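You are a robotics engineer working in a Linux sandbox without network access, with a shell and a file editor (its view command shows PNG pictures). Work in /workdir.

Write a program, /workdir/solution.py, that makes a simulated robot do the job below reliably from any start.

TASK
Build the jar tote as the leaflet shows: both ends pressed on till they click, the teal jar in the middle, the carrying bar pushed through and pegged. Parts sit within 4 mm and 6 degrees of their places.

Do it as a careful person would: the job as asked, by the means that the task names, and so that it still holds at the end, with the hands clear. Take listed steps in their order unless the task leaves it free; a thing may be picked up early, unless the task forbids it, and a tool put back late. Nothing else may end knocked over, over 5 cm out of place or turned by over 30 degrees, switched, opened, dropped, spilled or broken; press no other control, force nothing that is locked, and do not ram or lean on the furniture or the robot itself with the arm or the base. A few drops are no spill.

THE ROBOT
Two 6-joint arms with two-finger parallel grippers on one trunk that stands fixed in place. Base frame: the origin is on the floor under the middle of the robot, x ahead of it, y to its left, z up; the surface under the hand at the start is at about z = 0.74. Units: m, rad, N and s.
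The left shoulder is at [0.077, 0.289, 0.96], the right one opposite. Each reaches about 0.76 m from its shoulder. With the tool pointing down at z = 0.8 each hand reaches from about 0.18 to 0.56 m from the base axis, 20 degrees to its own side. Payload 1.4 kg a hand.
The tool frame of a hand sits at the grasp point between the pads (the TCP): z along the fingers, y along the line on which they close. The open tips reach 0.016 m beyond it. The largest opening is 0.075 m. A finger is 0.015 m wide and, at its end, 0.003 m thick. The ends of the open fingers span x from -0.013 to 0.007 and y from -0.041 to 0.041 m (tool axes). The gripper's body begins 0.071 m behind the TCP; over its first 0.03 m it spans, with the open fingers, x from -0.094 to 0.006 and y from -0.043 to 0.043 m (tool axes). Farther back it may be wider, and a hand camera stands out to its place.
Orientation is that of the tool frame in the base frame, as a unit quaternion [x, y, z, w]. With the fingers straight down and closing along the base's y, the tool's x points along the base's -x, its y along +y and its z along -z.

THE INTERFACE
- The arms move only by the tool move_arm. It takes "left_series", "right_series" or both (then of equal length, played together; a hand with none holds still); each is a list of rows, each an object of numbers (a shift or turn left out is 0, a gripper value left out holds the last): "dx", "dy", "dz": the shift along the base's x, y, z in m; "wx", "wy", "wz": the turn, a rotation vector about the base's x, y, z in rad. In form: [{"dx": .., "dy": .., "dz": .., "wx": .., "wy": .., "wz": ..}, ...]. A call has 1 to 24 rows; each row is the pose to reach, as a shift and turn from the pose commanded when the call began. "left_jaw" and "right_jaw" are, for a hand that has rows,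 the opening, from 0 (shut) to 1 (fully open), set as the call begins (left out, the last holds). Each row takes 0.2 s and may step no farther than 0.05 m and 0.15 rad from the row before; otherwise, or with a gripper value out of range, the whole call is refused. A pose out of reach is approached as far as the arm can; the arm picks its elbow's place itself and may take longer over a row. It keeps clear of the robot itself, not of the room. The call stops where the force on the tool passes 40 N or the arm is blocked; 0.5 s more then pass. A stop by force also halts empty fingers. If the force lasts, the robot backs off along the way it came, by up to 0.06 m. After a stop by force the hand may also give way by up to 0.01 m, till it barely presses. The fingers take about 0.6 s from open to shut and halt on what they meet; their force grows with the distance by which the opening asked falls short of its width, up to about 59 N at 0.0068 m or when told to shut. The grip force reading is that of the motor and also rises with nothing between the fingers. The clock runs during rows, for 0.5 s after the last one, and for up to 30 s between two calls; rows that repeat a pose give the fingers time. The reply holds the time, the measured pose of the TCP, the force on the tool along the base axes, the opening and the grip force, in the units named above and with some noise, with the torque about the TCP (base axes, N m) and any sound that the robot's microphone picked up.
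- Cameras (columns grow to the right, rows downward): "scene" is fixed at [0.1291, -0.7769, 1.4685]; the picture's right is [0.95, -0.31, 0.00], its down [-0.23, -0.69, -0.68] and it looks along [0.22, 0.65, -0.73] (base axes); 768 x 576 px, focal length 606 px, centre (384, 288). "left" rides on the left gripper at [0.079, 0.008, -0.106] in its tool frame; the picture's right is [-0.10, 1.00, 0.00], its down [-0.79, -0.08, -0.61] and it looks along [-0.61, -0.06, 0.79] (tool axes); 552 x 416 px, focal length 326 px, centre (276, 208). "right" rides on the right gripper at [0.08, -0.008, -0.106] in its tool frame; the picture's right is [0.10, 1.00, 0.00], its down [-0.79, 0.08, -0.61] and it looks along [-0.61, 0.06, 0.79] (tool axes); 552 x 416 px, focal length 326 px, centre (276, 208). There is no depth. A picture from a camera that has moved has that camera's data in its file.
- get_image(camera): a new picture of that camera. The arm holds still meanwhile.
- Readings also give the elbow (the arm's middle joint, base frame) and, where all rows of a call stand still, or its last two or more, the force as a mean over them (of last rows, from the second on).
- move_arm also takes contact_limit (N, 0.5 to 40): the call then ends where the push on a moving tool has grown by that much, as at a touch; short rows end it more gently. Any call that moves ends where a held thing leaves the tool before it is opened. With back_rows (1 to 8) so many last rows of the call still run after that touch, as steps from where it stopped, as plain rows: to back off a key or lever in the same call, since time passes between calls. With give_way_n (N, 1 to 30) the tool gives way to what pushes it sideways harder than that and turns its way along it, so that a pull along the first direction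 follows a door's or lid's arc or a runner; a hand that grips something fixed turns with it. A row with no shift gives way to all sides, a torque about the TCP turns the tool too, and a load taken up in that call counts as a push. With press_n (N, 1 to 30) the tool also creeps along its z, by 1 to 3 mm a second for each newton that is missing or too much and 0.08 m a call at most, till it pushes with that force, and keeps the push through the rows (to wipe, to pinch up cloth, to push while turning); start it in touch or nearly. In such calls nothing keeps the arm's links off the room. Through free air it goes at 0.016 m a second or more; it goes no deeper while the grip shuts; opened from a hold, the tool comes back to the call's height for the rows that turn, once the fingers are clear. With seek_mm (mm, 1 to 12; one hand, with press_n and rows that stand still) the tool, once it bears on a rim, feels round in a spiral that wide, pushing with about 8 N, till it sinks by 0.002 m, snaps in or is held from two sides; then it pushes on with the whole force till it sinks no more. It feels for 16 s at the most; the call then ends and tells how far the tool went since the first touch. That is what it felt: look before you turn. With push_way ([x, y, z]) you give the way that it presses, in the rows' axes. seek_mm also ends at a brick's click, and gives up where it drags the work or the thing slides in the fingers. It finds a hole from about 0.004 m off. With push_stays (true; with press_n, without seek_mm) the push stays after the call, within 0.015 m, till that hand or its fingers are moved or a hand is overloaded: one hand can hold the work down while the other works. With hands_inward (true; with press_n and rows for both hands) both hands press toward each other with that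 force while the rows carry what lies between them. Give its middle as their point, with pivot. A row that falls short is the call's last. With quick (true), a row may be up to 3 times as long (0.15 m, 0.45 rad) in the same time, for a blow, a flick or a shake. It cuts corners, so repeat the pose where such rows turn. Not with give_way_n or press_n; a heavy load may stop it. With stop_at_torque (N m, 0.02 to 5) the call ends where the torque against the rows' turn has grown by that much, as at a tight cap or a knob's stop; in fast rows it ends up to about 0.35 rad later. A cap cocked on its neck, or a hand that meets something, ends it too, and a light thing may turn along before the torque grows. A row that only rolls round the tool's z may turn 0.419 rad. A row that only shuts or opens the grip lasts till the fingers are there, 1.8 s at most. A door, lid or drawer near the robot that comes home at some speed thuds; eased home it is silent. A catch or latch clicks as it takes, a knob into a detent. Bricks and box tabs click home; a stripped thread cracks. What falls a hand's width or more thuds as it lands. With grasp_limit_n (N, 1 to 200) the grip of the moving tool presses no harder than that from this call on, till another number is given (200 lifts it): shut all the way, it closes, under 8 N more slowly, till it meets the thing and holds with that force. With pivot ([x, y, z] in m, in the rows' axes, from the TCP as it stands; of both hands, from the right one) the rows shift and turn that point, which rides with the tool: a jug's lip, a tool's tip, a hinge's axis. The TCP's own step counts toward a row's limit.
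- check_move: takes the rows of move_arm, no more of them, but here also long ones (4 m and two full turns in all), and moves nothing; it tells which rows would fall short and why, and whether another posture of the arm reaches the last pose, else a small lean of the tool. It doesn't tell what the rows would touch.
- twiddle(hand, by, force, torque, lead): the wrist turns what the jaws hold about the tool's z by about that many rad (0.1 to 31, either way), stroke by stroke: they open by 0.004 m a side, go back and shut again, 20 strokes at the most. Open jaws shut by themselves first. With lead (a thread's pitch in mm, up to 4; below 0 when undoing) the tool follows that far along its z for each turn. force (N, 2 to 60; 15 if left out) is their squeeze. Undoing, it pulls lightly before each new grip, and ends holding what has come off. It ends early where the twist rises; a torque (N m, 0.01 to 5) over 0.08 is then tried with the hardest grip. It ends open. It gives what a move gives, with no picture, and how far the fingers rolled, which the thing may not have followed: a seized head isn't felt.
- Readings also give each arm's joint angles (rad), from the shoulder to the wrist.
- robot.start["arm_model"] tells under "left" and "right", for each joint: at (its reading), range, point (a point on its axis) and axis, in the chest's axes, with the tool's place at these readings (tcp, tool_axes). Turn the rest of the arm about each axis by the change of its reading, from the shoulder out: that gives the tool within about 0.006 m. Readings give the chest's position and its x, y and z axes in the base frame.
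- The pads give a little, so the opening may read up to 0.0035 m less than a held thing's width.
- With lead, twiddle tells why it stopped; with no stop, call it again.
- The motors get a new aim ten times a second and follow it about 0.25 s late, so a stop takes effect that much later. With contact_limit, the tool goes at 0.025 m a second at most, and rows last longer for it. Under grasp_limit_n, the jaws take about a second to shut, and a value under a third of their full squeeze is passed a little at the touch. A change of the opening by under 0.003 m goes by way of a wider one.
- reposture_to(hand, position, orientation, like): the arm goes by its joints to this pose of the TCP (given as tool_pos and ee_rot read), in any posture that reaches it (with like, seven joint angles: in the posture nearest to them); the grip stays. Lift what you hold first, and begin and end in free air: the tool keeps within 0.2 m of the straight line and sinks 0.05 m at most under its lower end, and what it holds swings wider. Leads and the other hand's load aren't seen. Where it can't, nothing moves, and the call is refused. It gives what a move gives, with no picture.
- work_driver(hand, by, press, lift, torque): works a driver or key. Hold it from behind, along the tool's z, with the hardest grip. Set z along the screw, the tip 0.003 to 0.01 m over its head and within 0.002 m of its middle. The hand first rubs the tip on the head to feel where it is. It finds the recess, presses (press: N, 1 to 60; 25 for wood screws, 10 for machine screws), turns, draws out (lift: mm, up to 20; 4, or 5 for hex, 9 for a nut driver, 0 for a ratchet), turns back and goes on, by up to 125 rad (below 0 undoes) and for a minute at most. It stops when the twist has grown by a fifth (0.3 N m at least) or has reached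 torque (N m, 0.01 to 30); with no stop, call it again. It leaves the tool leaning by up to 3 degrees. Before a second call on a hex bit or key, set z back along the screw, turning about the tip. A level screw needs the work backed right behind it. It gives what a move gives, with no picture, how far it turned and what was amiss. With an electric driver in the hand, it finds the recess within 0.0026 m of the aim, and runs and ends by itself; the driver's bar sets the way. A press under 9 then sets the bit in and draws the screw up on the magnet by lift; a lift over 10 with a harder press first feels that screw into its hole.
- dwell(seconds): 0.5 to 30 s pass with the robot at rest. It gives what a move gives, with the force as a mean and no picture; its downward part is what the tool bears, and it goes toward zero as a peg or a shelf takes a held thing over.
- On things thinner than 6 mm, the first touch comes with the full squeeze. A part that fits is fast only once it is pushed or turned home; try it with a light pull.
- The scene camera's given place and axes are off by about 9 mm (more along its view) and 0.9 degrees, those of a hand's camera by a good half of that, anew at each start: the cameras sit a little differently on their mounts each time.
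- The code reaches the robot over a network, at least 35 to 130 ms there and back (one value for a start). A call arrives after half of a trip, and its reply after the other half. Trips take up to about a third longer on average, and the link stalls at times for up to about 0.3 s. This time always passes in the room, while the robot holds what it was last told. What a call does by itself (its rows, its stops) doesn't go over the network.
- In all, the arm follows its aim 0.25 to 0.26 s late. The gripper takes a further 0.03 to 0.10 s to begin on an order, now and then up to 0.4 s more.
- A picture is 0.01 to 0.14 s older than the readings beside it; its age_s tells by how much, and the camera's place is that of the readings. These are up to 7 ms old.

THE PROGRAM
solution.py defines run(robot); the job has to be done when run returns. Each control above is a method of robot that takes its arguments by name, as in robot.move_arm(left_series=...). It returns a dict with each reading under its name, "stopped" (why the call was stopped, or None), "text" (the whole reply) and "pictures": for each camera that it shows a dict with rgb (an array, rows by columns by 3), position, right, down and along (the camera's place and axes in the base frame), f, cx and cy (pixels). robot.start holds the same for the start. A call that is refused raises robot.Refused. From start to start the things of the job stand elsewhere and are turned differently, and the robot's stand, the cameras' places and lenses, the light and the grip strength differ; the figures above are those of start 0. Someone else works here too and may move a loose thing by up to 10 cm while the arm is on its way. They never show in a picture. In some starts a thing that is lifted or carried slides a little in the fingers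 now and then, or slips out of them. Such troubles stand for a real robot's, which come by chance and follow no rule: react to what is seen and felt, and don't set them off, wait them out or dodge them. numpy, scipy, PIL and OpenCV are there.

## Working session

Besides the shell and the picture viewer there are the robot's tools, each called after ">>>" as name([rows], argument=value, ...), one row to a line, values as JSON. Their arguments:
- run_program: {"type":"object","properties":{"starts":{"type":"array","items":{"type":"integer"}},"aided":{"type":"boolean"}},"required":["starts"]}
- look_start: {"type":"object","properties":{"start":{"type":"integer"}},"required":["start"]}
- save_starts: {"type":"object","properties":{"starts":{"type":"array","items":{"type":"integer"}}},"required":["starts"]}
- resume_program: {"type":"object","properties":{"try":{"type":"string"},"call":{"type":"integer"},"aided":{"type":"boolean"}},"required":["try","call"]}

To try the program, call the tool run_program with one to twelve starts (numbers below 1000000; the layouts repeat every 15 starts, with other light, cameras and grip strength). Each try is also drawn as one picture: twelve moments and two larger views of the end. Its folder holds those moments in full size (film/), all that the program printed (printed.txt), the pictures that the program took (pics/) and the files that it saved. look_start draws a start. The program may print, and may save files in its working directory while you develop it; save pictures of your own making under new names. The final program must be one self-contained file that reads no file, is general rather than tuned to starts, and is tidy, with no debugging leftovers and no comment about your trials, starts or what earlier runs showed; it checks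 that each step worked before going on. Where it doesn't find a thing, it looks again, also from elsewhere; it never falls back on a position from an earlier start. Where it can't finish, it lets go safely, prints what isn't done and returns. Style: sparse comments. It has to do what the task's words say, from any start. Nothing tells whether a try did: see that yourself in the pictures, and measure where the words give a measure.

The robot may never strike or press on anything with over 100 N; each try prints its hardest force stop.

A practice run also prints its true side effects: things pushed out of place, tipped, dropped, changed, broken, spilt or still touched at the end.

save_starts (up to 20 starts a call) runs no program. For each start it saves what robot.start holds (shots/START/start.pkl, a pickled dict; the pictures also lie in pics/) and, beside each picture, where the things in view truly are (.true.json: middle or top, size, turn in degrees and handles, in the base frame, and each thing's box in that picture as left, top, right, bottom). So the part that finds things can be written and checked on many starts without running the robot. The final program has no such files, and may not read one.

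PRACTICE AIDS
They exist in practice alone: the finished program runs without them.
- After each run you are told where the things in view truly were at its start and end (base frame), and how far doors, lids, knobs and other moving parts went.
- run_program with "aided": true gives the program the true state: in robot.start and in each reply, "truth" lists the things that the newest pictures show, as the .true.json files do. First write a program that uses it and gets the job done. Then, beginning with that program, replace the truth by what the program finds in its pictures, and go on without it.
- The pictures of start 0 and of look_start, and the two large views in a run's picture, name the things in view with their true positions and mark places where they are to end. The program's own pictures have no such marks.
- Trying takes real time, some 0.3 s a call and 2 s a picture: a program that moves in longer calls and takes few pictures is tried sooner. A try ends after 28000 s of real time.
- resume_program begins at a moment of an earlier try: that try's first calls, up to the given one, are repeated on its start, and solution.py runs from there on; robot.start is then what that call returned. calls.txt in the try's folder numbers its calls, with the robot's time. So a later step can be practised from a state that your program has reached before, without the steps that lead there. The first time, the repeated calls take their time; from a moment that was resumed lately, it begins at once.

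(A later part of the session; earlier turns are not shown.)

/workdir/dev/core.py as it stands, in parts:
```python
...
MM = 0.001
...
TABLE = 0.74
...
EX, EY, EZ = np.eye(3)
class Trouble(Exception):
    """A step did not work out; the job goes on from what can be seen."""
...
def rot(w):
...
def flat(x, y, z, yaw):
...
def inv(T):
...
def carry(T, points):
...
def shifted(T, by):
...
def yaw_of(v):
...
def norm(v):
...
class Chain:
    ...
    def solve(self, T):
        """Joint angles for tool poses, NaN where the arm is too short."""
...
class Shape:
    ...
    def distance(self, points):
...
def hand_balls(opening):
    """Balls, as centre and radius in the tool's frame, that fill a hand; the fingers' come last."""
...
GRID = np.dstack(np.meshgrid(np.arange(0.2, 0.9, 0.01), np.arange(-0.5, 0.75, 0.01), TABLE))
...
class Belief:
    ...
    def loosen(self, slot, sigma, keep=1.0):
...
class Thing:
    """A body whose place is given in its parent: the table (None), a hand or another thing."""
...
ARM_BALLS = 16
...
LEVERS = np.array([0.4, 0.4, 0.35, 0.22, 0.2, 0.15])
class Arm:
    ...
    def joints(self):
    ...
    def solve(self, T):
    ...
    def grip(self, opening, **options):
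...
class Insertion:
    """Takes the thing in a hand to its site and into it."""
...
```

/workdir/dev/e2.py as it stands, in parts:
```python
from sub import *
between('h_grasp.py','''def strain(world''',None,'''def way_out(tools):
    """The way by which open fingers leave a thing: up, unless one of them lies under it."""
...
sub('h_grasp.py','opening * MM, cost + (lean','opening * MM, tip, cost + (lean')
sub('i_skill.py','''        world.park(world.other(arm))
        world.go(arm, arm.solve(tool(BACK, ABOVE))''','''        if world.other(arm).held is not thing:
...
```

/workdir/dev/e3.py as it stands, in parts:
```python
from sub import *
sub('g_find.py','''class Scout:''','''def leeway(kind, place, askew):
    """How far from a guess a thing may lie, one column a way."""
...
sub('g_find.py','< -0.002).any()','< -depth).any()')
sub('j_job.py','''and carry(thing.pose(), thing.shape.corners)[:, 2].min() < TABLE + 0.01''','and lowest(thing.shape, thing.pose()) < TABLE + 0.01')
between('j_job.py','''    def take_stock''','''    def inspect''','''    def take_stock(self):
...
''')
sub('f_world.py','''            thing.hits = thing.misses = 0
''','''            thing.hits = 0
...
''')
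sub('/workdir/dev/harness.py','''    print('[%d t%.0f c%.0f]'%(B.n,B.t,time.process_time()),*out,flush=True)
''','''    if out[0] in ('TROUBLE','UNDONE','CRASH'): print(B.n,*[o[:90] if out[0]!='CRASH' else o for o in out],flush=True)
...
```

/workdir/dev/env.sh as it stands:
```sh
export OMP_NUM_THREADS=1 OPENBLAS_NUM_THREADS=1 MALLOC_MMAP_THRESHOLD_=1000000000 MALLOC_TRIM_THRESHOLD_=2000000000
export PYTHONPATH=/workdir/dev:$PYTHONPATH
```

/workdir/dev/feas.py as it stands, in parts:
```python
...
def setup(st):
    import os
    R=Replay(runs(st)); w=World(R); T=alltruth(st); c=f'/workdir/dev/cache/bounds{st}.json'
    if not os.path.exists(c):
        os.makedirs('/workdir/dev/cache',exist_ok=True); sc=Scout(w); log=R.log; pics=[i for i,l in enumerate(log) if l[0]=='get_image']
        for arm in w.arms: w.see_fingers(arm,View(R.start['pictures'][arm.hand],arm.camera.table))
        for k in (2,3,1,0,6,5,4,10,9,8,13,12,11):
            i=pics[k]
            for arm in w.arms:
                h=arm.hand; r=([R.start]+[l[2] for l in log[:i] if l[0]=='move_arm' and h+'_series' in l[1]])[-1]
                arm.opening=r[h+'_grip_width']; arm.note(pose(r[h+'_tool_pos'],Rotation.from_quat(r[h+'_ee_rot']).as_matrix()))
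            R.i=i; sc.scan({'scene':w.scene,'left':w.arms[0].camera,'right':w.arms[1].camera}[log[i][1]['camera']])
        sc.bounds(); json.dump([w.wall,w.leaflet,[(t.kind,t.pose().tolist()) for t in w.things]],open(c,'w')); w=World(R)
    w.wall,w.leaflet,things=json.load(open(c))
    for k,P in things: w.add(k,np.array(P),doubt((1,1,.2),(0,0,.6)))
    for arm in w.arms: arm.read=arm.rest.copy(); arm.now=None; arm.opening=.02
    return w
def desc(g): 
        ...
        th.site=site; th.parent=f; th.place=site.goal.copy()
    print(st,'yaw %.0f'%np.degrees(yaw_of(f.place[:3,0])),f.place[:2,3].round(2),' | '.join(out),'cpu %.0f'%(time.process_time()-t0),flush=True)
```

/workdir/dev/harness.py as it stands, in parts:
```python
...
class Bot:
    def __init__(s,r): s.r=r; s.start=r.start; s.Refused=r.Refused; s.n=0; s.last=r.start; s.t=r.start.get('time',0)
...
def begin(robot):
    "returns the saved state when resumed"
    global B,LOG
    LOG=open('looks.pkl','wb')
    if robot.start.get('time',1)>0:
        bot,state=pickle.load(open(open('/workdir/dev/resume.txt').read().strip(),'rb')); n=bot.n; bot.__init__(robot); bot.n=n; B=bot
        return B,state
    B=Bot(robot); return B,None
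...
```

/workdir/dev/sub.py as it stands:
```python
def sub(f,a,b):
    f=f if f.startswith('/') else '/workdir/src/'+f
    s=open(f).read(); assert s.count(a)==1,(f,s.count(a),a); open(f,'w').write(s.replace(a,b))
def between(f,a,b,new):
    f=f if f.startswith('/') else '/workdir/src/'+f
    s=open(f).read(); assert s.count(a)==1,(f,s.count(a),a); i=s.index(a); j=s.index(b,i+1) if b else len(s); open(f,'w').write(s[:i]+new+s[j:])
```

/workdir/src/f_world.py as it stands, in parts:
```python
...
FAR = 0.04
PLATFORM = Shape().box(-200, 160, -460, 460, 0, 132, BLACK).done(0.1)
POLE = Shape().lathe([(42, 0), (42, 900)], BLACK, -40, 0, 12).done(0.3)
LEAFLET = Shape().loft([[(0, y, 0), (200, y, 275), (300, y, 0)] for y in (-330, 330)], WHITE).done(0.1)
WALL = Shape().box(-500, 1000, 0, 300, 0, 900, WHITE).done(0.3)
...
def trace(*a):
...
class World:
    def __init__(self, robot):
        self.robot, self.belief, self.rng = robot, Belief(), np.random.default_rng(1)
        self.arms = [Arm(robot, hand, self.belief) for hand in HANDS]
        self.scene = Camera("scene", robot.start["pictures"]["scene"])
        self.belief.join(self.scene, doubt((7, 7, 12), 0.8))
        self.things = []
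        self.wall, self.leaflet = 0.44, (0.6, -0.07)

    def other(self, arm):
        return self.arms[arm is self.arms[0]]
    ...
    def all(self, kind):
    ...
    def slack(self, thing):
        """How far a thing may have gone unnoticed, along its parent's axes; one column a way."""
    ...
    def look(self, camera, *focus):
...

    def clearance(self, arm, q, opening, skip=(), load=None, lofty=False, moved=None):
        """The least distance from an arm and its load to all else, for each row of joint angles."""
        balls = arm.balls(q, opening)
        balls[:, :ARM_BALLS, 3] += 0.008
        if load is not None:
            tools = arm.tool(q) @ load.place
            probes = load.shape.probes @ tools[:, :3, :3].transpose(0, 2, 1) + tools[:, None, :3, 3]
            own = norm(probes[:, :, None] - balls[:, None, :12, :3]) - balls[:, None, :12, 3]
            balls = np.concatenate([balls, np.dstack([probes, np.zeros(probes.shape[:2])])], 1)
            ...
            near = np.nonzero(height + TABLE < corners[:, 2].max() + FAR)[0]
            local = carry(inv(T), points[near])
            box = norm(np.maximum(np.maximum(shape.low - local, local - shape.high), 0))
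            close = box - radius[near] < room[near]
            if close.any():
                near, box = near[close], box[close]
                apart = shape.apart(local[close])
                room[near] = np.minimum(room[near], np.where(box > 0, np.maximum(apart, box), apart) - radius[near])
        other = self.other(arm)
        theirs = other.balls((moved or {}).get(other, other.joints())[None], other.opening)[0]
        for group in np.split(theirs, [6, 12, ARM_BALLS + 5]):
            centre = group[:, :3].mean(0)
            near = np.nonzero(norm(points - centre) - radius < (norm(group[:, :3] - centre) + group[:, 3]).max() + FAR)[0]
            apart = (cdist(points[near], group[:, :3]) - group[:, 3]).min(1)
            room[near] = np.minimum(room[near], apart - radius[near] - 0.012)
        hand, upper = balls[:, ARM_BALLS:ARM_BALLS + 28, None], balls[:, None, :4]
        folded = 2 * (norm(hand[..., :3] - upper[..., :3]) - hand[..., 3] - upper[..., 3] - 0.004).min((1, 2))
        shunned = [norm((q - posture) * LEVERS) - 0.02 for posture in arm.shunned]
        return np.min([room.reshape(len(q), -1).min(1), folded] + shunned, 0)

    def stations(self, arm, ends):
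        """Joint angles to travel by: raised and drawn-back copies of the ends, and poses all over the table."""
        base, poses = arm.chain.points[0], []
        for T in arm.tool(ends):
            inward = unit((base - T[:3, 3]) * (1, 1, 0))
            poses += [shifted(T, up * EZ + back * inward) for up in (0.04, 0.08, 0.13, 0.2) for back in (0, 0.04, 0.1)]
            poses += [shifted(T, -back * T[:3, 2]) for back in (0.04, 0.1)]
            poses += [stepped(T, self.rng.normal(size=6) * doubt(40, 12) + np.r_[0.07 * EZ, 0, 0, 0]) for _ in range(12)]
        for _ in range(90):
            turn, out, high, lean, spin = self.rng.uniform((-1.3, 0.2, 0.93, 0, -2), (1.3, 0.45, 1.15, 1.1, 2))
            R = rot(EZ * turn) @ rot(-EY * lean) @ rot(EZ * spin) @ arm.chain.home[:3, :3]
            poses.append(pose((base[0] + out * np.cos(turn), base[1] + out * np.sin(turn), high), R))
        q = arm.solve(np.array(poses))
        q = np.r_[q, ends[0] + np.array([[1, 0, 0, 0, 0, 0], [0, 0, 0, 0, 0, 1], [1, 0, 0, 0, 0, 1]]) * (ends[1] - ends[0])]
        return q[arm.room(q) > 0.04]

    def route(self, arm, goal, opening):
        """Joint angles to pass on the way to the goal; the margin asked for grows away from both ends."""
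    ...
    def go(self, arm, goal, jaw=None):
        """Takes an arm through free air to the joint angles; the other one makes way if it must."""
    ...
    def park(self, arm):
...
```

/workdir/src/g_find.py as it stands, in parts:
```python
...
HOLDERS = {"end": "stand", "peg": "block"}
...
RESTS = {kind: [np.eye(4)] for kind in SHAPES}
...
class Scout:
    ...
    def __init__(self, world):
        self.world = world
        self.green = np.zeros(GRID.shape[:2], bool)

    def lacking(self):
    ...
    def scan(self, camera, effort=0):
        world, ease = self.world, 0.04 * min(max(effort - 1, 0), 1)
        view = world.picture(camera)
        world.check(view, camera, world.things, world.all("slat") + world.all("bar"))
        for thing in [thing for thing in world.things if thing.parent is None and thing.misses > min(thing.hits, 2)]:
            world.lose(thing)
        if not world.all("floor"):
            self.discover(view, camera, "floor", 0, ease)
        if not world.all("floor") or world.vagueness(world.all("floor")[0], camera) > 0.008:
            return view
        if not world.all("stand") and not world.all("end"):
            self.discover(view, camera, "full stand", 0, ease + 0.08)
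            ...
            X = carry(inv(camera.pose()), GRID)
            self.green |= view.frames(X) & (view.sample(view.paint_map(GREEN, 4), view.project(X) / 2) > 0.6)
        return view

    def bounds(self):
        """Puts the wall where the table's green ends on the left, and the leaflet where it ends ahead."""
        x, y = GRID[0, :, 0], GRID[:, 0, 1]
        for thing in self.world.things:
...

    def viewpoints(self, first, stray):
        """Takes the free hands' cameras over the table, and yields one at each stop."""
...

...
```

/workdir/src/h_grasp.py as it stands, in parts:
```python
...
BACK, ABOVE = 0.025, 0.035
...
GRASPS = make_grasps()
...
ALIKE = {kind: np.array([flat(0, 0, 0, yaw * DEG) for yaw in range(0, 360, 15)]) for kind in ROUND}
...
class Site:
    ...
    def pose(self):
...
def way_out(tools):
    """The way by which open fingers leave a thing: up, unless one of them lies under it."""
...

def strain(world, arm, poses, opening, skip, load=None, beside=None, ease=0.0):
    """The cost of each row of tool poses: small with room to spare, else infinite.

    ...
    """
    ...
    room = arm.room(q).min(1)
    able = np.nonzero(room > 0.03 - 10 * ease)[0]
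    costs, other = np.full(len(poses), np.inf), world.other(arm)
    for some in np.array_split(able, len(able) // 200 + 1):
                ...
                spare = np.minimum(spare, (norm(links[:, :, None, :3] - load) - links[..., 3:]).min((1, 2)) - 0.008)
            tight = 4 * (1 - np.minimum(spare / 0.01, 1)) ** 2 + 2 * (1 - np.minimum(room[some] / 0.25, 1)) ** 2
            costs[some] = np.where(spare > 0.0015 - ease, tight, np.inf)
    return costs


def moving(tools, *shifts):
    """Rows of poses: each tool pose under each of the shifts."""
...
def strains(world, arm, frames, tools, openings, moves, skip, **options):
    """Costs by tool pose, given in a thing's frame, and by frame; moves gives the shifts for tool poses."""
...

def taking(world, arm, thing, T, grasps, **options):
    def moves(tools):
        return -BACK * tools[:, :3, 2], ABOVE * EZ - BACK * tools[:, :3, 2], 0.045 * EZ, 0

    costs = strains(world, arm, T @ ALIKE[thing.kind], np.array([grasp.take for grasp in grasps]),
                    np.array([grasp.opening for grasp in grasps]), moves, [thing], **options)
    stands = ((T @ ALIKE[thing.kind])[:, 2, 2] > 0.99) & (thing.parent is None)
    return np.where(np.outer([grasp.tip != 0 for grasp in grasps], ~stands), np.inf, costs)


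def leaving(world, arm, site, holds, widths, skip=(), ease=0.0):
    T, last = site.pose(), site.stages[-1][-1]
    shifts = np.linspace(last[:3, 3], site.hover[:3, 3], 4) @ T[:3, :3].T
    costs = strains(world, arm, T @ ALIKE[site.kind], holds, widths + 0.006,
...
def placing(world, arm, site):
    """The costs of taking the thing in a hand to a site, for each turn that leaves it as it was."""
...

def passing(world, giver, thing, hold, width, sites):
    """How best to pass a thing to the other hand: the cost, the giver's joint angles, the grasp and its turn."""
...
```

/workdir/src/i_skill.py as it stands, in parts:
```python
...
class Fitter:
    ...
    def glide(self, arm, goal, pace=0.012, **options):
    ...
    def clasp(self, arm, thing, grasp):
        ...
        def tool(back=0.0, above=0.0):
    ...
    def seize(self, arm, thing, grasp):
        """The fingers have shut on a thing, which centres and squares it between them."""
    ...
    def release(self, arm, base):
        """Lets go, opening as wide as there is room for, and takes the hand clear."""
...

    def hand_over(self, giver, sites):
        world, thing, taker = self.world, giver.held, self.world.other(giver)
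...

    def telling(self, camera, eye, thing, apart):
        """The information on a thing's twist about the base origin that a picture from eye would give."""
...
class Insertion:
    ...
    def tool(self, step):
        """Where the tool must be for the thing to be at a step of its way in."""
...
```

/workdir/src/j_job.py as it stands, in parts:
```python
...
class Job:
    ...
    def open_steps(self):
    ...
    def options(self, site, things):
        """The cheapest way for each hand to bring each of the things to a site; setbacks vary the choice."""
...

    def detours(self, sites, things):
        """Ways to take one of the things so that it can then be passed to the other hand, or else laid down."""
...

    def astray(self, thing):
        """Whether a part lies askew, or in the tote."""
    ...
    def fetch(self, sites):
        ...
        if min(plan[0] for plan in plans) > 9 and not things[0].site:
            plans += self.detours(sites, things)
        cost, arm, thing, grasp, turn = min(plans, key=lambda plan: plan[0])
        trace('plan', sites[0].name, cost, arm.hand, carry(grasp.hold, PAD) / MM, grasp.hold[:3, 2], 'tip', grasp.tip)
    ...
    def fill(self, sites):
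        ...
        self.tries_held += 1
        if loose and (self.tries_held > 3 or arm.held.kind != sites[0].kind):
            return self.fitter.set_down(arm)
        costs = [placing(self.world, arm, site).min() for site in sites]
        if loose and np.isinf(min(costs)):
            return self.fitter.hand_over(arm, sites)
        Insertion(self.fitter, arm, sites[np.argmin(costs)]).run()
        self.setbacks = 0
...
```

View /workdir/runs/028_start4/pics/000_scene.png

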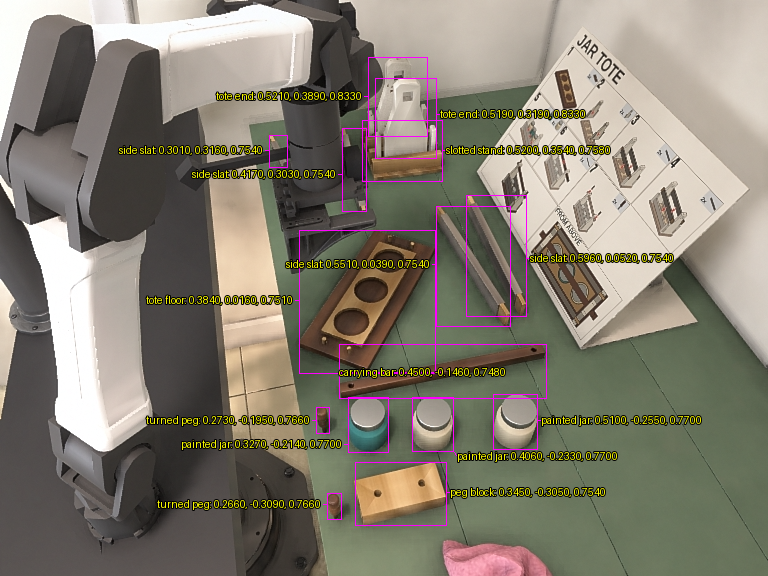

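```bash
cd /workdir/dev; . ./env.sh; python - <<'E'
from sub import *
between('h_grasp.py',"def passing(",None,'''def onward(world, arm, thing, sites):
    """The best grasps for a hand that is to bring a thing to one of the sites, and their costs."""
    grasps = [grasp for grasp in GRASPS[thing.kind] if not grasp.tip]
    holds, widths = np.array([grasp.hold for grasp in grasps]), np.array([grasp.width for grasp in grasps])
    puts = np.min([np.full(len(grasps), 12.0)] + [leaving(world, arm, site, holds, widths, [thing]).min(1) for site in sites], 0)
    costs = puts + [grasp.cost * (1 + (put == 12)) for grasp, put in zip(grasps, puts)]
    best = np.argsort(costs)[:12]
    return [grasps[i] for i in best], costs[best]


def stopovers(world, thing, sites):
    """Free places where a thing can rest on the table, and the cost of taking it on from each to one of the sites."""
    rests, rng, count = RESTS[thing.kind][::-1 if thing.kind in HOLDERS else 1], world.rng, 1500
    ways = rng.integers(len(rests), size=count)
    spots = rng.uniform((0.25, -0.35, TABLE + 0.003, -np.pi), (0.58, 0.35, TABLE + 0.003, np.pi), (count, 4))
    places = np.array([flat(*spot) @ rests[way] for spot, way in zip(spots, ways)])
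    points = thing.shape.probes @ places[:, :3, :3].transpose(0, 2, 1) + places[:, None, :3, 3]
    spare = world.spare(points.reshape(-1, 3), np.zeros(points[..., 0].size), [thing]).reshape(count, -1).min(1)
    free = np.nonzero((spare > 0.022) & world.bare(points).all(1))[0][:600 // (3 + len(ALIKE[thing.kind]) // 4)]
    costs = np.full(len(free), 20.0)
    for arm in world.arms if len(free) else ():
        grasps, own = onward(world, arm, thing, sites)
        takes = taking(world, arm, thing, places[free], grasps).reshape(len(grasps), len(free), -1)
        costs = np.minimum(costs, (own[:, None] + takes.min(2)).min(0))
    return places[free], costs + 6 * ways[free] * (thing.kind != "bar") + 3 * abs(spots[free, 1])


def laying(world, arm, thing, hold, width, places):
    """The costs of laying a thing down, by place and by turn that leaves it as it was."""
    frames = (places[:, None] @ ALIKE[thing.kind]).reshape(-1, 4, 4)
    return strains(world, arm, frames, hold[None], np.array([width + 0.016]),
                   lambda tools: (0, ABOVE * EZ, ABOVE * way_out(tools)), [thing]).reshape(len(places), len(ALIKE[thing.kind]))


def crowding(thing, hold, width, grasps):
    """The costs of a second hand on a held thing, by grasp and turn, as far as the hands themselves are in the way."""
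    mine, theirs = hand_balls(round(width / MM) + 16), hand_balls(round(max(grasp.opening for grasp in grasps) / MM))
    tools = inv(hold) @ ALIKE[thing.kind] @ np.array([grasp.hold for grasp in grasps])[:, None]
    centres = theirs[:, :3] @ tools[..., :3, :3].swapaxes(-1, -2) + tools[..., None, :3, 3]
    apart = (cdist(centres.reshape(-1, 3), mine[:, :3]) - mine[:, 3]).min(1).reshape(centres.shape[:3])
    return cramped((apart - theirs[:, 3]).min(2) - 0.012, 1)


def passing(world, giver, thing, hold, width, grasps, own):
    """How best to pass a thing to the other hand: the cost, the giver's joint angles, the grasp and its turn."""
    taker, rng, count = world.other(giver), world.rng, 1200
    pairs = (own[:, None] + crowding(thing, hold, width, grasps)).ravel()
    takes = (ALIKE[thing.kind] @ np.array([grasp.hold for grasp in grasps])[:, None]).reshape(-1, 4, 4)
    some = np.argsort(pairs)[:24]
    frames = np.array([pose(middle, rot(rng.normal(size=3) * 0.6) @ rot(EZ * rng.uniform(-np.pi, np.pi))
                            @ giver.chain.home[:3, :3] @ hold[:3, :3].T) @ pose(-thing.shape.middle)
                       for middle in rng.uniform((0.3, -0.15, 0.98), (0.47, 0.15, 1.1), (count, 3))])
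    tools = frames @ hold
    costs = strain(world, giver, moving(tools, 0, -(BACK + ABOVE) * tools[:, :3, 2]), width + 0.016, [thing])
    promise = costs + (pairs[some] + cramped(1, taker.room(taker.solve(frames[:, None] @ takes[some])))).min(1)
    found = [(np.inf, None, None, None)]
    for i in np.argsort(promise)[:min(np.isfinite(promise).sum(), 30)]:
        q = giver.solve(tools[i])
        if world.clearance(giver, q[None], width, load=Thing(thing.kind, thing.shape, inv(hold)), skip=[thing],
                           moved={taker: taker.rest}, lofty=True) > 0.02:
            total = costs[i] + own[:, None] + taking(world, taker, thing, frames[i], grasps, beside=q,
                                                     load=carry(frames[i], thing.shape.probes))
            best, turn = np.unravel_index(total.argmin(), total.shape)
            found.append((total.min() + 3, q, grasps[best], ALIKE[thing.kind][turn]))
    return min(found, key=lambda each: each[0])
''')
sub('h_grasp.py',"""def strain(world""","""def cramped(spare, room, ease=0.0):
    \"\"\"The cost of having only so much distance to spare, and only so much room in the joints.\"\"\"
    costs = 4 * (1 - np.minimum(spare / 0.01, 1)) ** 2 + 2 * (1 - np.minimum(room / 0.25, 1)) ** 2
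    return np.where((spare > 0.0015 - ease) & (room > 0.03 - 10 * ease), costs, np.inf)


def strain(world""")
sub('h_grasp.py',"""            tight = 4 * (1 - np.minimum(spare / 0.01, 1)) ** 2 + 2 * (1 - np.minimum(room[some] / 0.25, 1)) ** 2
            costs[some] = np.where(spare > 0.0015 - ease, tight, np.inf)
""","""            costs[some] = cramped(spare, room[some], ease)
""")
sub('h_grasp.py',"    able = np.nonzero(room > 0.03 - 10 * ease)[0]\n","    able = np.nonzero(room > 0)[0]\n")
between('h_grasp.py',"def taking(","def leaving(",'''def taking(world, arm, thing, T, grasps, **options):
    """The costs of taking a thing from the pose T, or from several, by grasp and by turn that leaves it as it was."""
    def moves(tools):
        return -BACK * tools[:, :3, 2], ABOVE * EZ - BACK * tools[:, :3, 2], 0.045 * EZ, 0

    frames = (T[..., None, :, :] @ ALIKE[thing.kind]).reshape(-1, 4, 4)
    costs = strains(world, arm, frames, np.array([grasp.take for grasp in grasps]),
                    np.array([grasp.opening for grasp in grasps]), moves, [thing], **options)
    stands = (frames[:, 2, 2] > 0.99) & (thing.parent is None)
    return np.where(np.outer([grasp.tip != 0 for grasp in grasps], ~stands), np.inf, costs)


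''')
between('f_world.py',"    def clearance(","        other = self.other(arm)\n        theirs",'''    def bare(self, points):
        """Whether points lie over the part of the table that has been seen to be free of strange things."""
        columns, rows = np.moveaxis(np.round((points - GRID[0, 0]) / 0.01).astype(int)[..., :2], -1, 0)
        inner = cv2.erode(cv2.dilate(self.green.astype(np.uint8), np.ones((3, 3))), np.ones((7, 7)), borderValue=0)
        return inner[np.clip(rows, 0, len(inner) - 1), np.clip(columns, 0, inner.shape[1] - 1)] > 0

    def spare(self, points, radius, skip, moved=None):
        """The distance from each ball to the things and the furniture."""
        solids = [(thing.shape, (moved or {}).get(thing, thing.pose())) for thing in self.things if thing not in skip]
        solids += [(PLATFORM, pose(TABLE * EZ)), (POLE, pose(TABLE * EZ)), (WALL, pose((0, self.wall, TABLE))),
                   (LEAFLET, pose((*self.leaflet, TABLE)))]
        room = np.full(len(points), FAR)
        for shape, T in solids:
            near = np.nonzero(points[:, 2] - radius < carry(T, shape.corners)[:, 2].max() + FAR)[0]
            local = carry(inv(T), points[near])
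            box = norm(np.maximum(np.maximum(shape.low - local, local - shape.high), 0))
            close = box - radius[near] < room[near]
            if close.any():
                near, box = near[close], box[close]
                apart = shape.apart(local[close])
                room[near] = np.minimum(room[near], np.where(box > 0, np.maximum(apart, box), apart) - radius[near])
        return room

    def clearance(self, arm, q, opening, skip=(), load=None, lofty=False, moved=None):
        """The least distance from an arm and its load to all else, for each row of joint angles."""
        balls = arm.balls(q, opening)
        balls[:, :ARM_BALLS, 3] += 0.008
        hand, upper = balls[:, ARM_BALLS:ARM_BALLS + 28, None], balls[:, None, :4]
        limits = [2 * (norm(hand[..., :3] - upper[..., :3]) - hand[..., 3] - upper[..., 3] - 0.004).min((1, 2))]
        limits += [norm((q - posture) * LEVERS) - 0.02 for posture in arm.shunned]
        if load is not None:
            tools = arm.tool(q) @ load.place
            probes = load.shape.probes @ tools[:, :3, :3].transpose(0, 2, 1) + tools[:, None, :3, 3]
            limits.append((norm(probes[:, :, None] - balls[:, None, :12, :3]) - balls[:, None, :12, 3]).min((1, 2)) + 0.01)
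            balls = np.concatenate([balls, np.dstack([probes, np.zeros(probes.shape[:2])])], 1)
        points, radius = balls[..., :3].reshape(-1, 3), balls[..., 3].ravel()
        height = points[:, 2] - radius - TABLE
        room = np.minimum(0.28 * height if lofty else height + 0.003, self.spare(points, radius, [arm.held, *skip], moved))
''')
between('f_world.py',"        hand, upper = balls[:, ARM_BALLS:ARM_BALLS + 28, None], balls[:, None, :4]\n        folded","    def stations(","""        return np.min([room.reshape(len(q), -1).min(1)] + limits, 0)

""")
sub('f_world.py',"        self.wall, self.leaflet = 0.44, (0.6, -0.07)\n","        self.wall, self.leaflet = 0.44, (0.6, -0.07)\n        self.green = np.zeros(GRID.shape[:2], bool)\n")
s=open('/workdir/src/g_find.py').read()
s=s.replace("        self.green = np.zeros(GRID.shape[:2], bool)\n","").replace("            self.green |= view","            world.green |= view")
open('/workdir/src/g_find.py','w').write(s)
between('g_find.py',"        x, y = GRID[0, :, 0], GRID[:, 0, 1]","    def viewpoints(",'''        world, x, y = self.world, GRID[0, :, 0], GRID[:, 0, 1]
        for thing in world.things:
            world.green |= thing.shape.distance(carry(inv(thing.pose()), GRID.reshape(-1, 3))).reshape(len(y), -1) < 0.03
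        world.wall = np.median(np.where(world.green, y[:, None], 0).max(0)[(x > 0.25) & (x < 0.5)]) + 0.01
        reach = np.where(world.green, x, 0).max(1)
        bands = np.lib.stride_tricks.sliding_window_view(reach[y < 0.3], 40)
        first = np.sort(bands, 1)[:, -12:].mean(1).argmin()
        world.leaflet = np.percentile(bands[first], 60) + 0.005, y[first + 20]

''')
between('i_skill.py',"    def hand_over(","    def telling(",'''    def regrasp(self, arm, sites):
        """Lays the thing in a hand down, or passes it to the other, so that it can then go to one of the sites."""
        world, thing, hold = self.world, arm.held, inv(arm.held.place)
        places, costs = stopovers(world, thing, sites)
        costs = costs[:, None] + laying(world, arm, thing, hold, arm.opening, places)
        cost, *meeting = passing(world, arm, thing, hold, arm.opening, *onward(world, world.other(arm), thing, sites))
        trace('regrasp', cost, costs.min(initial=np.inf), len(places))
        if sites and cost < costs.min(initial=np.inf):
            return self.hand_over(arm, *meeting)
        if np.isinf(costs).all():
            raise Trouble(f"no free spot for the {thing.kind}")
        best, turn = np.unravel_index(costs.argmin(), costs.shape)
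        self.set_down(arm, places[best] @ ALIKE[thing.kind][turn])

    def hand_over(self, giver, q, grasp, turn):
        world, thing, taker = self.world, giver.held, self.world.other(giver)
        world.park(taker)
        world.go(giver, q)
        world.look(giver.camera, thing)
        thing.place = thing.place @ turn
        self.clasp(taker, thing, grasp)
        giver.grip(giver.opening + 0.016)
        giver.held = None
        self.seize(taker, thing, grasp)
        self.glide(giver, giver.pose() @ pose(-(BACK + ABOVE) * EZ), 0.008)
        world.park(giver)
        world.look(taker.camera, thing)

    def set_down(self, arm, place):
        world, thing = self.world, arm.held
        world.park(world.other(arm))
        world.go(arm, arm.solve(shifted(place, ABOVE * EZ) @ inv(thing.place)))
        world.look(arm.camera, thing)
        self.glide(arm, place @ inv(thing.place), 0.006, free=False)
        self.release(arm, None)
        world.belief.loosen(thing.slot, world.slack(thing) / 3)
        world.look(arm.camera, thing)

''')
between('j_job.py',"    def detours(","    def astray(",'''    def detours(self, sites, thing):
        """Ways to take a thing so that it can be laid down in a better place, or passed to the other hand."""
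        world, grasps, found = self.world, GRASPS[thing.kind], []
        places, rests = stopovers(world, thing, sites)
        places, rests = places[np.argsort(rests)[:25]], np.sort(rests)[:25]
        for arm in world.arms:
            costs = taking(world, arm, thing, thing.pose(), grasps) + [[grasp.cost / 2] for grasp in grasps]
            costs += world.rng.uniform(0, 0.5 + self.setbacks, (len(grasps), 1))
            others, own = onward(world, world.other(arm), thing, sites)
            able = np.argsort(costs.min(1))[:min(np.isfinite(costs.min(1)).sum(), 40)]
            meetings = [costs[i].min() + (own[:, None] + crowding(thing, grasps[i].hold, grasps[i].width, others)).min() for i in able]
            for i, rank in zip(able, np.argsort(np.argsort(meetings))):
                hold, width = grasps[i].hold, grasps[i].width
                cost = (rests[:, None] + laying(world, arm, thing, hold, width, places)).min(initial=30)
                if rank < 4:
                    cost = min(cost, passing(world, arm, thing, hold, width, others, own)[0])
                found.append((costs[i].min() + cost + 3, arm, thing, grasps[i], ALIKE[thing.kind][costs[i].argmin()]))
        return found

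''')
sub('j_job.py',"            plans += self.detours(sites, things)\n","            plans += [plan for thing in things for plan in self.detours(sites, thing)]\n")
sub('j_job.py',"""        if loose and (self.tries_held > 3 or arm.held.kind != sites[0].kind):
            return self.fitter.set_down(arm)
        costs = [placing(self.world, arm, site).min() for site in sites]
        if loose and np.isinf(min(costs)):
            return self.fitter.hand_over(arm, sites)
""","""        if loose and (self.tries_held > 4 or arm.held.kind != sites[0].kind):
            return self.fitter.regrasp(arm, [])
        costs = [placing(self.world, arm, site).min() for site in sites]
        if loose and (self.tries_held > 3 or np.isinf(min(costs))):
            return self.fitter.regrasp(arm, sites)
""")
sub('j_job.py',"            self.fitter.set_down(arm)\n        self.world.park(arm)","            self.fitter.regrasp(arm, [])\n        self.world.park(arm)")
sub('/workdir/dev/feas.py',"json.dump([w.wall,w.leaflet,[(t.kind,t.pose().tolist()) for t in w.things]]","json.dump([w.wall,w.leaflet,[(t.kind,t.pose().tolist()) for t in w.things],w.green.tolist()]")
sub('/workdir/dev/feas.py',"    w.wall,w.leaflet,things=json.load(open(c))\n","    w.wall,w.leaflet,things,green=json.load(open(c)); w.green=np.array(green)\n")
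E
python build.py; rm cache/bounds*.json; cat > t_pass.py <<'E'
from feas import *
def put(a,q): a.read=q-a.errors[0]; a.now=None; a.read=a.read+q-a.joints(); a.now=None
kind=sys.argv[1]
for st in map(int,sys.argv[2:]):
  for seed in range(2):
    w=setup(st); w.rng=np.random.default_rng(seed); J=Job.__new__(Job); J.world=w; J.setbacks=0; f=w.all('floor')[0]
    while True:
        steps=J.open_steps(); k=steps[0][0].kind
        if k==kind: break
        th=[t for t in w.all(k) if t.site is None][0]; site=steps[0][0]
        th.site=site; th.parent=f; th.place=site.goal.copy()
    bar=[t for t in w.all(kind) if not t.site][-1]; t0=time.process_time(); sites=steps[0]
    if kind!='bar' or seed:
        pl,_=stopovers(w,bar,[]); pl=[p for p in pl if abs(p[2,2])<.5]; bar.place=shifted(pl[0],-.003*EZ)
    direct=min(p[0] for s in sites for p in J.options(s,[bar])); t0=time.process_time()
    p=J.detours(sites,bar)
    if not p: print(st,'cannot take',bar.middle()); continue
    c,a,t,g,turn=min(p,key=lambda e:e[0]); print(st,kind,bar.middle().round(2),np.degrees(yaw_of(bar.pose()[:3,0])).round(),'direct %.1f'%direct,'detour',np.sort([e[0] for e in p]).round(1)[:5],a.hand,desc(g),'cpu %.0f'%(time.process_time()-t0))
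    bar.place=bar.place@turn; put(a,a.solve(shifted(bar.pose()@g.take,.045*EZ))); bar.parent=a; bar.place=inv(g.hold); a.held=bar; a.opening=g.width-.001; q0=a.joints().copy(); o=w.other(a)
    for i in range(2):
        put(a,q0); t0=time.process_time(); hold=inv(bar.place)
        places,costs=stopovers(w,bar,sites); costs=costs[:,None]+laying(w,a,bar,hold,a.opening,places); b=costs.min(1).argmin()
        print('   lay %.1f'%costs.min(),len(places),places[b,:3,3],places[b,2,2].round(),end=' ')
        c,q,g2,turn=passing(w,a,bar,hold,a.opening,*onward(w,o,bar,sites))
        if q is None: print('   inf'); continue
        r1=w.route(a,q,a.opening); put(a,q); T=bar.pose()@turn
        q2=o.solve(shifted(T@g2.take@pose(-BACK*EZ),ABOVE*EZ)); r2=w.route(o,q2,g2.opening)
        print('pass %.1f'%c,desc(g2),q.round(1),q2.round(1),None if r1 is None else len(r1),None if r2 is None else len(r2),'cpu %.0f'%(time.process_time()-t0))
E
python t_pass.py bar 4 9 12
```

```text
2339 lines
4 bar [ 0.45 -0.15  0.75] 179.0 direct inf detour [6.4 6.7 6.8 7.3 7.6] right p[-60, 0, 2] w16 lean0 tip0 cpu 3
   lay 2.5 142 [0.29 0.17 0.75] 1.0 pass 4.3 p[45, 0, 2] w16 lean-30 tip0 [ 0.5 -0.7  1.3 -2.   0.5 -1.6] [-0.6  0.5  0.4 -2.4 -1.1  1.8] 4 2 cpu 2
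   lay 12.4 137 [ 0.49 -0.04  0.75] 1.0 pass 4.0 p[45, 0, 2] w16 lean-30 tip0 [ 0.3 -0.1  1.  -2.5  0.7 -1.6] [-0.4  0.6 -0.1 -2.  -1.2  1.5] 3 2 cpu 2
4 bar [ 0.56 -0.32  0.75] -95.0 direct inf detour [ 8.2  8.4  8.4  8.5 34.2] right p[60, -3, 0] w16 lean90 tip0 cpu 4
   lay 20.5 131 [ 0.41 -0.17  0.75] 0.0 pass 4.0 p[45, 0, 2] w16 lean-30 tip0 [ 1.3  0.3  0.3 -1.6 -0.5  1.7] [-0.1 -0.1  0.2 -0.8 -0.8 -0.1] 4 2 cpu 2
   lay 20.4 150 [ 0.55 -0.12  0.75] 0.0 pass 4.0 p[45, 0, 2] w16 lean-30 tip0 [ 1.1  0.5 -0.3 -0.9 -0.2  1.7] [-0.1  0.5 -0.4 -0.7 -1.1  0. ] 3 3 cpu 3
9 bar [ 0.45 -0.25  0.75] 179.0 direct inf detour [7.1 7.3 7.3 7.9 8.1] right p[-15, 0, 2] w16 lean0 tip0 cpu 3
   lay 2.9 127 [0.34 0.08 0.75] 1.0    inf
   lay 2.8 144 [0.32 0.05 0.75] 1.0 pass 16.3 p[120, 0, 2] w16 lean0 tip0 [ 0.3  0.3  0.1 -1.3  1.2  1. ] [-0.3  0.1  0.4 -2.7 -1.2  0.3] 3 2 cpu 2
9 bar [ 0.56 -0.32  0.75] -95.0 direct inf detour [6.4 6.4 6.6 6.7 6.7] right p[-30, -3, 0] w16 lean90 tip0 cpu 3
   lay 2.3 138 [0.36 0.06 0.75] 0.0 pass 5.6 p[30, -3, 0] w16 lean90 tip0 [ 0.2 -0.   0.5 -0.6  1.1  1. ] [-0.6  0.1  0.7 -2.3 -1.   0.3] 3 2 cpu 2
   lay 2.5 130 [0.29 0.13 0.75] 0.0 pass 4.8 p[30, -3, 0] w16 lean90 tip0 [ 0.4 -0.   0.5 -1.   1.   1.3] [-0.6 -0.2  0.9 -2.3 -0.8 -0.3] 3 2 cpu 2Traceback (most recent call last):
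  File "/workdir/dev/t_pass.py", line 10, in <module>
    th=[t for t in w.all(k) if t.site is None][0]; site=steps[0][0]
       ~~~~~~~~~~~~~~~~~~~~~~~~~~~~~~~~~~~~~~~^^^
IndexError: list index out of range
```

```bash
cd /workdir/dev; . ./env.sh; python - <<'E'
from feas import *
import collections
w=setup(12); print(collections.Counter(t.kind for t in w.things))
im=np.hstack([np.kron(np.c_[setup(s).green,np.zeros((125,2))][::-1,:],np.ones((3,3))) for s in (4,9,12)])*255
cv2.imwrite('m1.png',im.astype(np.uint8))
E
python t_pass.py slat 0 4 9; python t_pass.py jar 0 9;  python t_pass.py peg 0 9; python t_pass.py end 0 9
```

```text
Counter({'slat': 3, 'jar': 2, 'end': 2, 'peg': 2, 'floor': 1, 'stand': 1, 'bar': 1, 'teal jar': 1, 'block': 1})
0 slat [0.37 0.27 0.75] 59.0 direct inf detour [8.2 8.4 8.4 8.6 9.9] left p[0, -4, 14] w28 lean90 tip0 cpu 4
   lay 26.9 22 [0.38 0.26 0.75] 0.0 pass 3.6 p[-60, 0, 14] w12 lean-10 tip0 [-0.2  0.3  0.  -0.7 -0.7  0.5] [ 0.6  0.4 -0.3 -0.7  0.6 -0.7] 3 2 cpu 2
   lay 26.9 20 [0.39 0.26 0.75] 0.0 pass 3.6 p[-60, 0, 14] w12 lean-10 tip0 [-0.3 -0.   0.9 -2.3 -0.8  1.1] [ 0.9  0.3 -0.4 -0.4 -0.1 -0.3] 3 2 cpu 3
0 slat [0.41 0.32 0.75] 18.0 direct inf detour [ 8.   8.1  8.7  8.8 32.5] left p[30, -4, 14] w28 lean90 tip0 cpu 4
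   lay 27.0 16 [0.37 0.27 0.75] 0.0 pass 3.3 p[-45, 0, 14] w12 lean-10 tip0 [-0.4  0.2  0.3 -1.3 -0.5  1. ] [ 0.4  0.3 -0.2 -0.5  0.7 -0.1] 4 2 cpu 2
   lay 27.0 21 [0.3  0.27 0.75] 0.0 pass 3.3 p[-45, 0, 14] w12 lean-10 tip0 [-0.9  0.4 -0.2 -1.1  0.3  1. ] [-0.   0.1  0.2 -0.5  1.1  0.6] 3 2 cpu 2
4 slat [ 0.56 -0.31  0.75] -99.0 direct inf detour [ 8.1  8.4  8.5  9.  33.5] right p[0, -4, 14] w28 lean90 tip0 cpu 3
   lay inf 3 [0.31 0.1  0.74] 1.0 pass 3.6 p[-60, 0, 14] w12 lean-10 tip0 [ 0.7  0.2  0.8 -2.5  0.3 -1. ] [-0.5 -0.3  0.4 -0.8 -0.1  0. ] 3 2 cpu 1
   lay inf 5 [ 0.57 -0.34  0.74] 1.0 pass 3.6 p[-60, 0, 14] w12 lean-10 tip0 [ 0.4 -0.4  0.7 -1.   0.2 -1. ] [-0.7  0.3  0.1 -0.9 -0.9  0.3] 2 2 cpu 2
4 slat [ 0.55 -0.34  0.75] -10.0 direct inf detour [ 8.8  9.1  9.3  9.6 33.4] right p[-60, -4, 14] w28 lean90 tip0 cpu 3
   lay inf 7 [0.54 0.03 0.74] 1.0 pass 3.7 p[-45, 0, 14] w12 lean-10 tip0 [ 1.  -0.5  1.  -1.4 -0.7  1.7] [-0.7  0.3 -0.2 -0.6 -0.7 -0.3] 3 2 cpu 1
   lay inf 2 [0.37 0.29 0.74] 1.0 pass 3.4 p[-45, 0, 14] w12 lean-20 tip0 [ 0.8  0.6  0.4 -2.6  0.   1.7] [-0.3  0.2 -0.4 -0.3 -0.2 -0.4] 3 3 cpu 2
9 slat [0.33 0.23 0.75] -104.0 direct inf detour [8.2 8.4 8.4 8.6 9.1] left p[0, -4, 14] w28 lean90 tip0 cpu 5
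   lay 26.3 15 [0.29 0.06 0.75] 0.0 pass 3.6 p[-60, 0, 14] w12 lean-10 tip0 [-0.2  0.   0.3 -0.8 -0.5  0.8] [ 0.6  0.6 -0.6 -0.5  0.9 -0.3] 3 2 cpu 1
   lay 26.3 13 [0.29 0.06 0.75] 0.0 pass 3.6 p[-60, 0, 14] w12 lean-10 tip0 [-0.5 -0.1  0.3 -1.3 -0.5  0.8] [ 0.6 -0.1 -0.1 -0.6  0.2 -0.4] 3 2 cpu 1
9 slat [0.32 0.22 0.75] 76.0 direct inf detour [8.  8.1 8.7 8.8 9.3] left p[30, -4, 14] w28 lean90 tip0 cpu 5
   lay 26.7 16 [0.32 0.18 0.75] 0.0 pass 3.3 p[-45, 0, 14] w12 lean-10 tip0 [-0.6 -0.2  0.6 -1.6 -0.3  0.8] [ 0.7 -0.3  0.4 -1.   0.3 -0.3] 2 2 cpu 1
   lay 26.3 22 [0.27 0.06 0.75] 0.0 pass 3.3 p[-45, 0, 14] w12 lean-10 tip0 [-0.8  0.3 -0.1 -0.9  0.1  0.9] [ 0.1 -0.2  0.7 -1.2  1.1 -0.1] 3 2 cpu 1
0 jar [0.33 0.19 0.76] 125.0 direct inf detour [ 4.2  4.3  4.5  4.5 10.5] left p[0, 0, 56] w42 lean40 tip0 cpu 14
   lay 0.6 66 [0.26 0.08 0.74] 1.0    inf
   lay 0.8 66 [0.27 0.12 0.74] 1.0    inf
0 jar [ 0.56 -0.32  0.76] -95.0 direct inf detour [4.2 4.8 5.3 5.7 5.9] right p[0, 0, 56] w42 lean-60 tip0 cpu 13
   lay 0.4 66 [ 0.27 -0.02  0.74] 1.0    inf
   lay 0.5 66 [0.25 0.05 0.74] 1.0    inf
9 jar [0.33 0.19 0.76] 125.0 direct inf detour [ 5.3  5.4  5.5  5.7 10.3] left p[0, 0, 56] w42 lean50 tip0 cpu 18
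   lay 1.7 66 [0.35 0.01 0.74] 1.0    inf
   lay 1.7 66 [0.35 0.   0.74] 1.0    inf
9 jar [0.51 0.1  0.76] -36.0 direct inf detour [11.7 11.8 12.4 34.8 35.8] left p[0, 0, 30] w50 lean-120 tip0 cpu 9
   lay 19.4 66 [0.39 0.2  0.77] 0.0 pass 4.9 p[0, 0, 56] w42 lean-40 tip0 [-0.6 -0.1  0.4 -1.4 -0.2 -0.3] [ 0.3  0.3 -0.1 -1.1  1.  -0.5] 3 2 cpu 6
   lay 20.4 66 [0.37 0.15 0.77] 0.0 pass 4.9 p[0, 0, 56] w42 lean-40 tip0 [-0.8 -0.1  0.2 -1.1 -0.5 -0.5] [ 0.3 -0.7  0.7 -1.2  0.5 -0.9] 3 2 cpu 8Traceback (most recent call last):
  File "/workdir/dev/t_pass.py", line 10, in <module>
    th=[t for t in w.all(k) if t.site is None][0]; site=steps[0][0]
       ~~~~~~~~~~~~~~~~~~~~~~~~~~~~~~~~~~~~~~~^^^
IndexError: list index out of range
Traceback (most recent call last):
  File "/workdir/dev/t_pass.py", line 14, in <module>
    pl,_=stopovers(w,bar,[]); pl=[p for p in pl if abs(p[2,2])<.5]; bar.place=shifted(pl[0],-.003*EZ)
                                                                                      ~~^^^
IndexError: list index out of range
```

View /workdir/dev/m1.png

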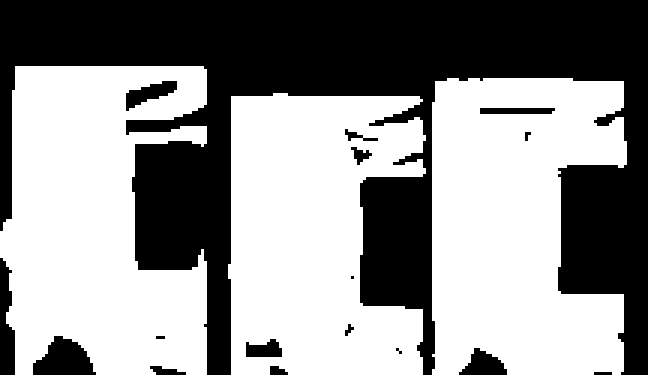

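```bash
cd /workdir; grep -B14 -A6 -m1 "out of the left" runs/024_start1/live.txt | cut -c1-200; grep -B12 -A3 -m1 "does not sit well" runs/024_start9/live.txt | cut -c1-220; ls runs/024_start1/ck*; ls runs/024_start9/ck*
```

```text
[133 t242 c32]    seen [[-0.9, -0.7, 1.2], [-0.9, -0.6, 1.5]] tilt [-0.2  0.1 -0. ] sd 0.33  F [-1.1 -1.2  2.3]
[137 t247 c33] look right flo+*0.95/0.6/450 sla+*1.02/0.9/152 sla+1.03/0.9/186
[137 t247 c33] left [-1.  -0.4  0.   0.1 -0.   0. ] 0 True
[137 t247 c33] == checkpoint 7
[137 t247 c35] plan upper slat 1.507 left [-60.   0.  14.] [ 0.  0. -1.] tip 0
[142 t266 c35] look left sla+*0.99/0.9/192 sta+0.89/0.9/328
[142 t266 c35] confirm [ 2.2 -0.8  0.3  0.3  0.5 -0.3]
[144 t268 c35] look left sla+*0.96/0.9/198 sta+0.94/0.9/258
[144 t268 c35] confirm [-0.1 -0.6  0.3  0.2  0.1 -0. ]
[146 t271 c35] at grasp [ 1.2  0.9 -0.1 -0.1 -0.2  0.1]
[147 t273 c35] width 0.0111
[149 t276 c35] look left sla+*1.00/0.6/143
[149 t276 c35] hold [ 0.5 -0.1  1.3 -0.2  0.6  0. ]
[149 t276 c35] == checkpoint 8
[149 t276 c35] TROUBLE out of the left arm's reach
[149 t276 c35] == checkpoint 9
[149 t276 c36] TROUBLE out of the left arm's reach
[149 t276 c36] == checkpoint 10
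[149 t276 c36] TROUBLE out of the left arm's reach
[149 t276 c36] == checkpoint 11
[153 t287 c36] look left flo+0.98/0.8/206 sla+*1.01/0.6/141
[118 t220 c32]    in [[-0.5, -0.4, -1.6], [-0.5, -0.9, -1.1]] tilt [-0.4  0.1  0.1] sd 0.59  F [ 1.7 -0.2  1. ]
[119 t220 c32] look left flo+*0.96/0.6/320 sla+*0.91/0.7/162
[119 t220 c32]    seen [[-0.3, -0.9, -1.9], [-0.3, -1.4, -1.8]] tilt [-0.4  0.   0.1] sd 0.37  F [ 1.7 -0.2  1. ]
[121 t227 c32]    in [[-1.5, 0.5, 0.6], [-1.5, 0.4, 2.5]] tilt [0.  0.5 0. ] sd 0.85  F [ 2.4 -3.6 -0.8]
[122 t227 c32] look left flo+*0.85/0.5/267 sla+*0.99/0.7/142
[122 t227 c32]    seen [[-0.8, 0.3, 0.4], [-0.8, 0.0, 2.0]] tilt [0.1 0.4 0.1] sd 0.38  F [ 2.4 -3.6 -0.8]
[123 t232 c32]    in [[0.1, -0.3, 0.1], [0.1, 0.1, 0.2]] tilt [ 0.   0.  -0.1] sd 0.95  F [ 1.6 -2.2  2.4]
[124 t232 c33] look left flo+*0.69/0.9/218 sla+*0.90/0.4/43
[124 t232 c33]    seen [[-0.6, 1.5, 0.8], [-0.6, -0.1, 1.1]] tilt [0.2 0.1 0.4] sd 1.02  F [ 1.6 -2.2  2.4]
[128 t237 c33]    wide slat 0.82 150 -> 0.91 149 [-0.6 -3.6 -2.7  4.  -1.  -0.5]
[128 t237 c33] look left flo+*0.85/0.5/262 sla+*0.91/0.9/149
[128 t237 c33] left [-3.6 -0.4 -1.  -1.5  4.1 -0.4] 0 True
[128 t237 c33] TROUBLE the slat does not sit well
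[128 t237 c33] == checkpoint 5
[128 t237 c35] plan lower slat 0.7687 right [-45.   0.  14.] [ 0.17  0.   -0.98] tip 0
[133 t254 c35] look right flo+0.91/0.5/354 sla+*0.94/0.8/150 sla+1.04/0.9/19
runs/024_start1/ck112.pkl
runs/024_start1/ck120.pkl
runs/024_start1/ck137.pkl
runs/024_start1/ck149.pkl
runs/024_start1/ck156.pkl
runs/024_start1/ck170.pkl
runs/024_start1/ck188.pkl
runs/024_start1/ck197.pkl
runs/024_start1/ck214.pkl
runs/024_start1/ck223.pkl
runs/024_start1/ck238.pkl
runs/024_start1/ck248.pkl
runs/024_start1/ck261.pkl
runs/024_start1/ck27.pkl
runs/024_start1/ck273.pkl
runs/024_start1/ck293.pkl
runs/024_start1/ck305.pkl
runs/024_start1/ck334.pkl
runs/024_start1/ck346.pkl
runs/024_start1/ck35.pkl
runs/024_start1/ck367.pkl
runs/024_start1/ck378.pkl
runs/024_start1/ck402.pkl
runs/024_start1/ck414.pkl
runs/024_start1/ck435.pkl
runs/024_start1/ck56.pkl
runs/024_start1/ck66.pkl
runs/024_start1/ck83.pkl
runs/024_start1/ck94.pkl
runs/024_start9/ck110.pkl
runs/024_start9/ck128.pkl
runs/024_start9/ck139.pkl
runs/024_start9/ck159.pkl
runs/024_start9/ck169.pkl
runs/024_start9/ck186.pkl
runs/024_start9/ck197.pkl
runs/024_start9/ck219.pkl
runs/024_start9/ck232.pkl
runs/024_start9/ck251.pkl
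runs/024_start9/ck260.pkl
runs/024_start9/ck27.pkl
runs/024_start9/ck275.pkl
runs/024_start9/ck285.pkl
runs/024_start9/ck298.pkl
runs/024_start9/ck308.pkl
runs/024_start9/ck323.pkl
runs/024_start9/ck333.pkl
runs/024_start9/ck35.pkl
runs/024_start9/ck350.pkl
runs/024_start9/ck352.pkl
runs/024_start9/ck359.pkl
runs/024_start9/ck368.pkl
runs/024_start9/ck457.pkl
runs/024_start9/ck467.pkl
runs/024_start9/ck485.pkl
runs/024_start9/ck493.pkl
runs/024_start9/ck504.pkl
runs/024_start9/ck516.pkl
runs/024_start9/ck541.pkl
runs/024_start9/ck554.pkl
runs/024_start9/ck58.pkl
runs/024_start9/ck597.pkl
runs/024_start9/ck72.pkl
runs/024_start9/ck99.pkl
```

```bash
cd /workdir/dev; . ./env.sh; python - <<'E'
from sub import *
sub('/workdir/dev/harness.py',"n=bot.n; bot.__init__(robot); bot.n=n; B=bot\n","n=bot.n; bot.__init__(robot); bot.n=n; B=bot; mend(state)\n")
open('/workdir/dev/harness.py','a').write('''def mend(J):
    w=J.world
    if not hasattr(w,'green'): w.green=J.scout.green
    for a in w.arms:
        if not hasattr(a,'shunned'): a.shunned=[]
def load(run,n):
    J=pickle.load(open('/workdir/runs/%s/ck%d.pkl'%(run,n),'rb'))[1]; mend(J); return J
''')
import harness; from harness import *
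core.trace=lambda *a:None
J=load('024_start1',149); w=J.world; a=w.arms[0]
for s in J.open_steps()[0]:
    c=placing(w,a,s); print(c)
    if np.isfinite(c.min()):
        p=a.held.place.copy(); I=Insertion(J.fitter,a,s)
        for st in (s.hover,s.ready,s.stages[-1][-1]): q=a.solve(I.tool(st)); print(q,a.room(q))
        a.held.place=p
print(a.chain.low,a.chain.high,a.errors[0])
E
python looks.py 024_start9 820 124 128 128b 133
```

```text
[0.71  inf  inf  inf]
[-0.83  1.13 -1.03 -0.04  0.01 -0.6 ] -0.00244913864424693
[-0.83  1.11 -0.93 -0.12  0.01 -0.6 ] 0.07476803185695388
[-0.83  1.03 -0.6  -0.43 -0.03 -0.61] 0.2657619240758866
[inf inf inf inf]
[-3.02 -1.54 -1.54 -3.11 -1.54 -2.06] [ 2.58  2.06  1.48 -0.03  1.54  2.06] [ 0.    0.01 -0.   -0.01 -0.01 -0.03]
```

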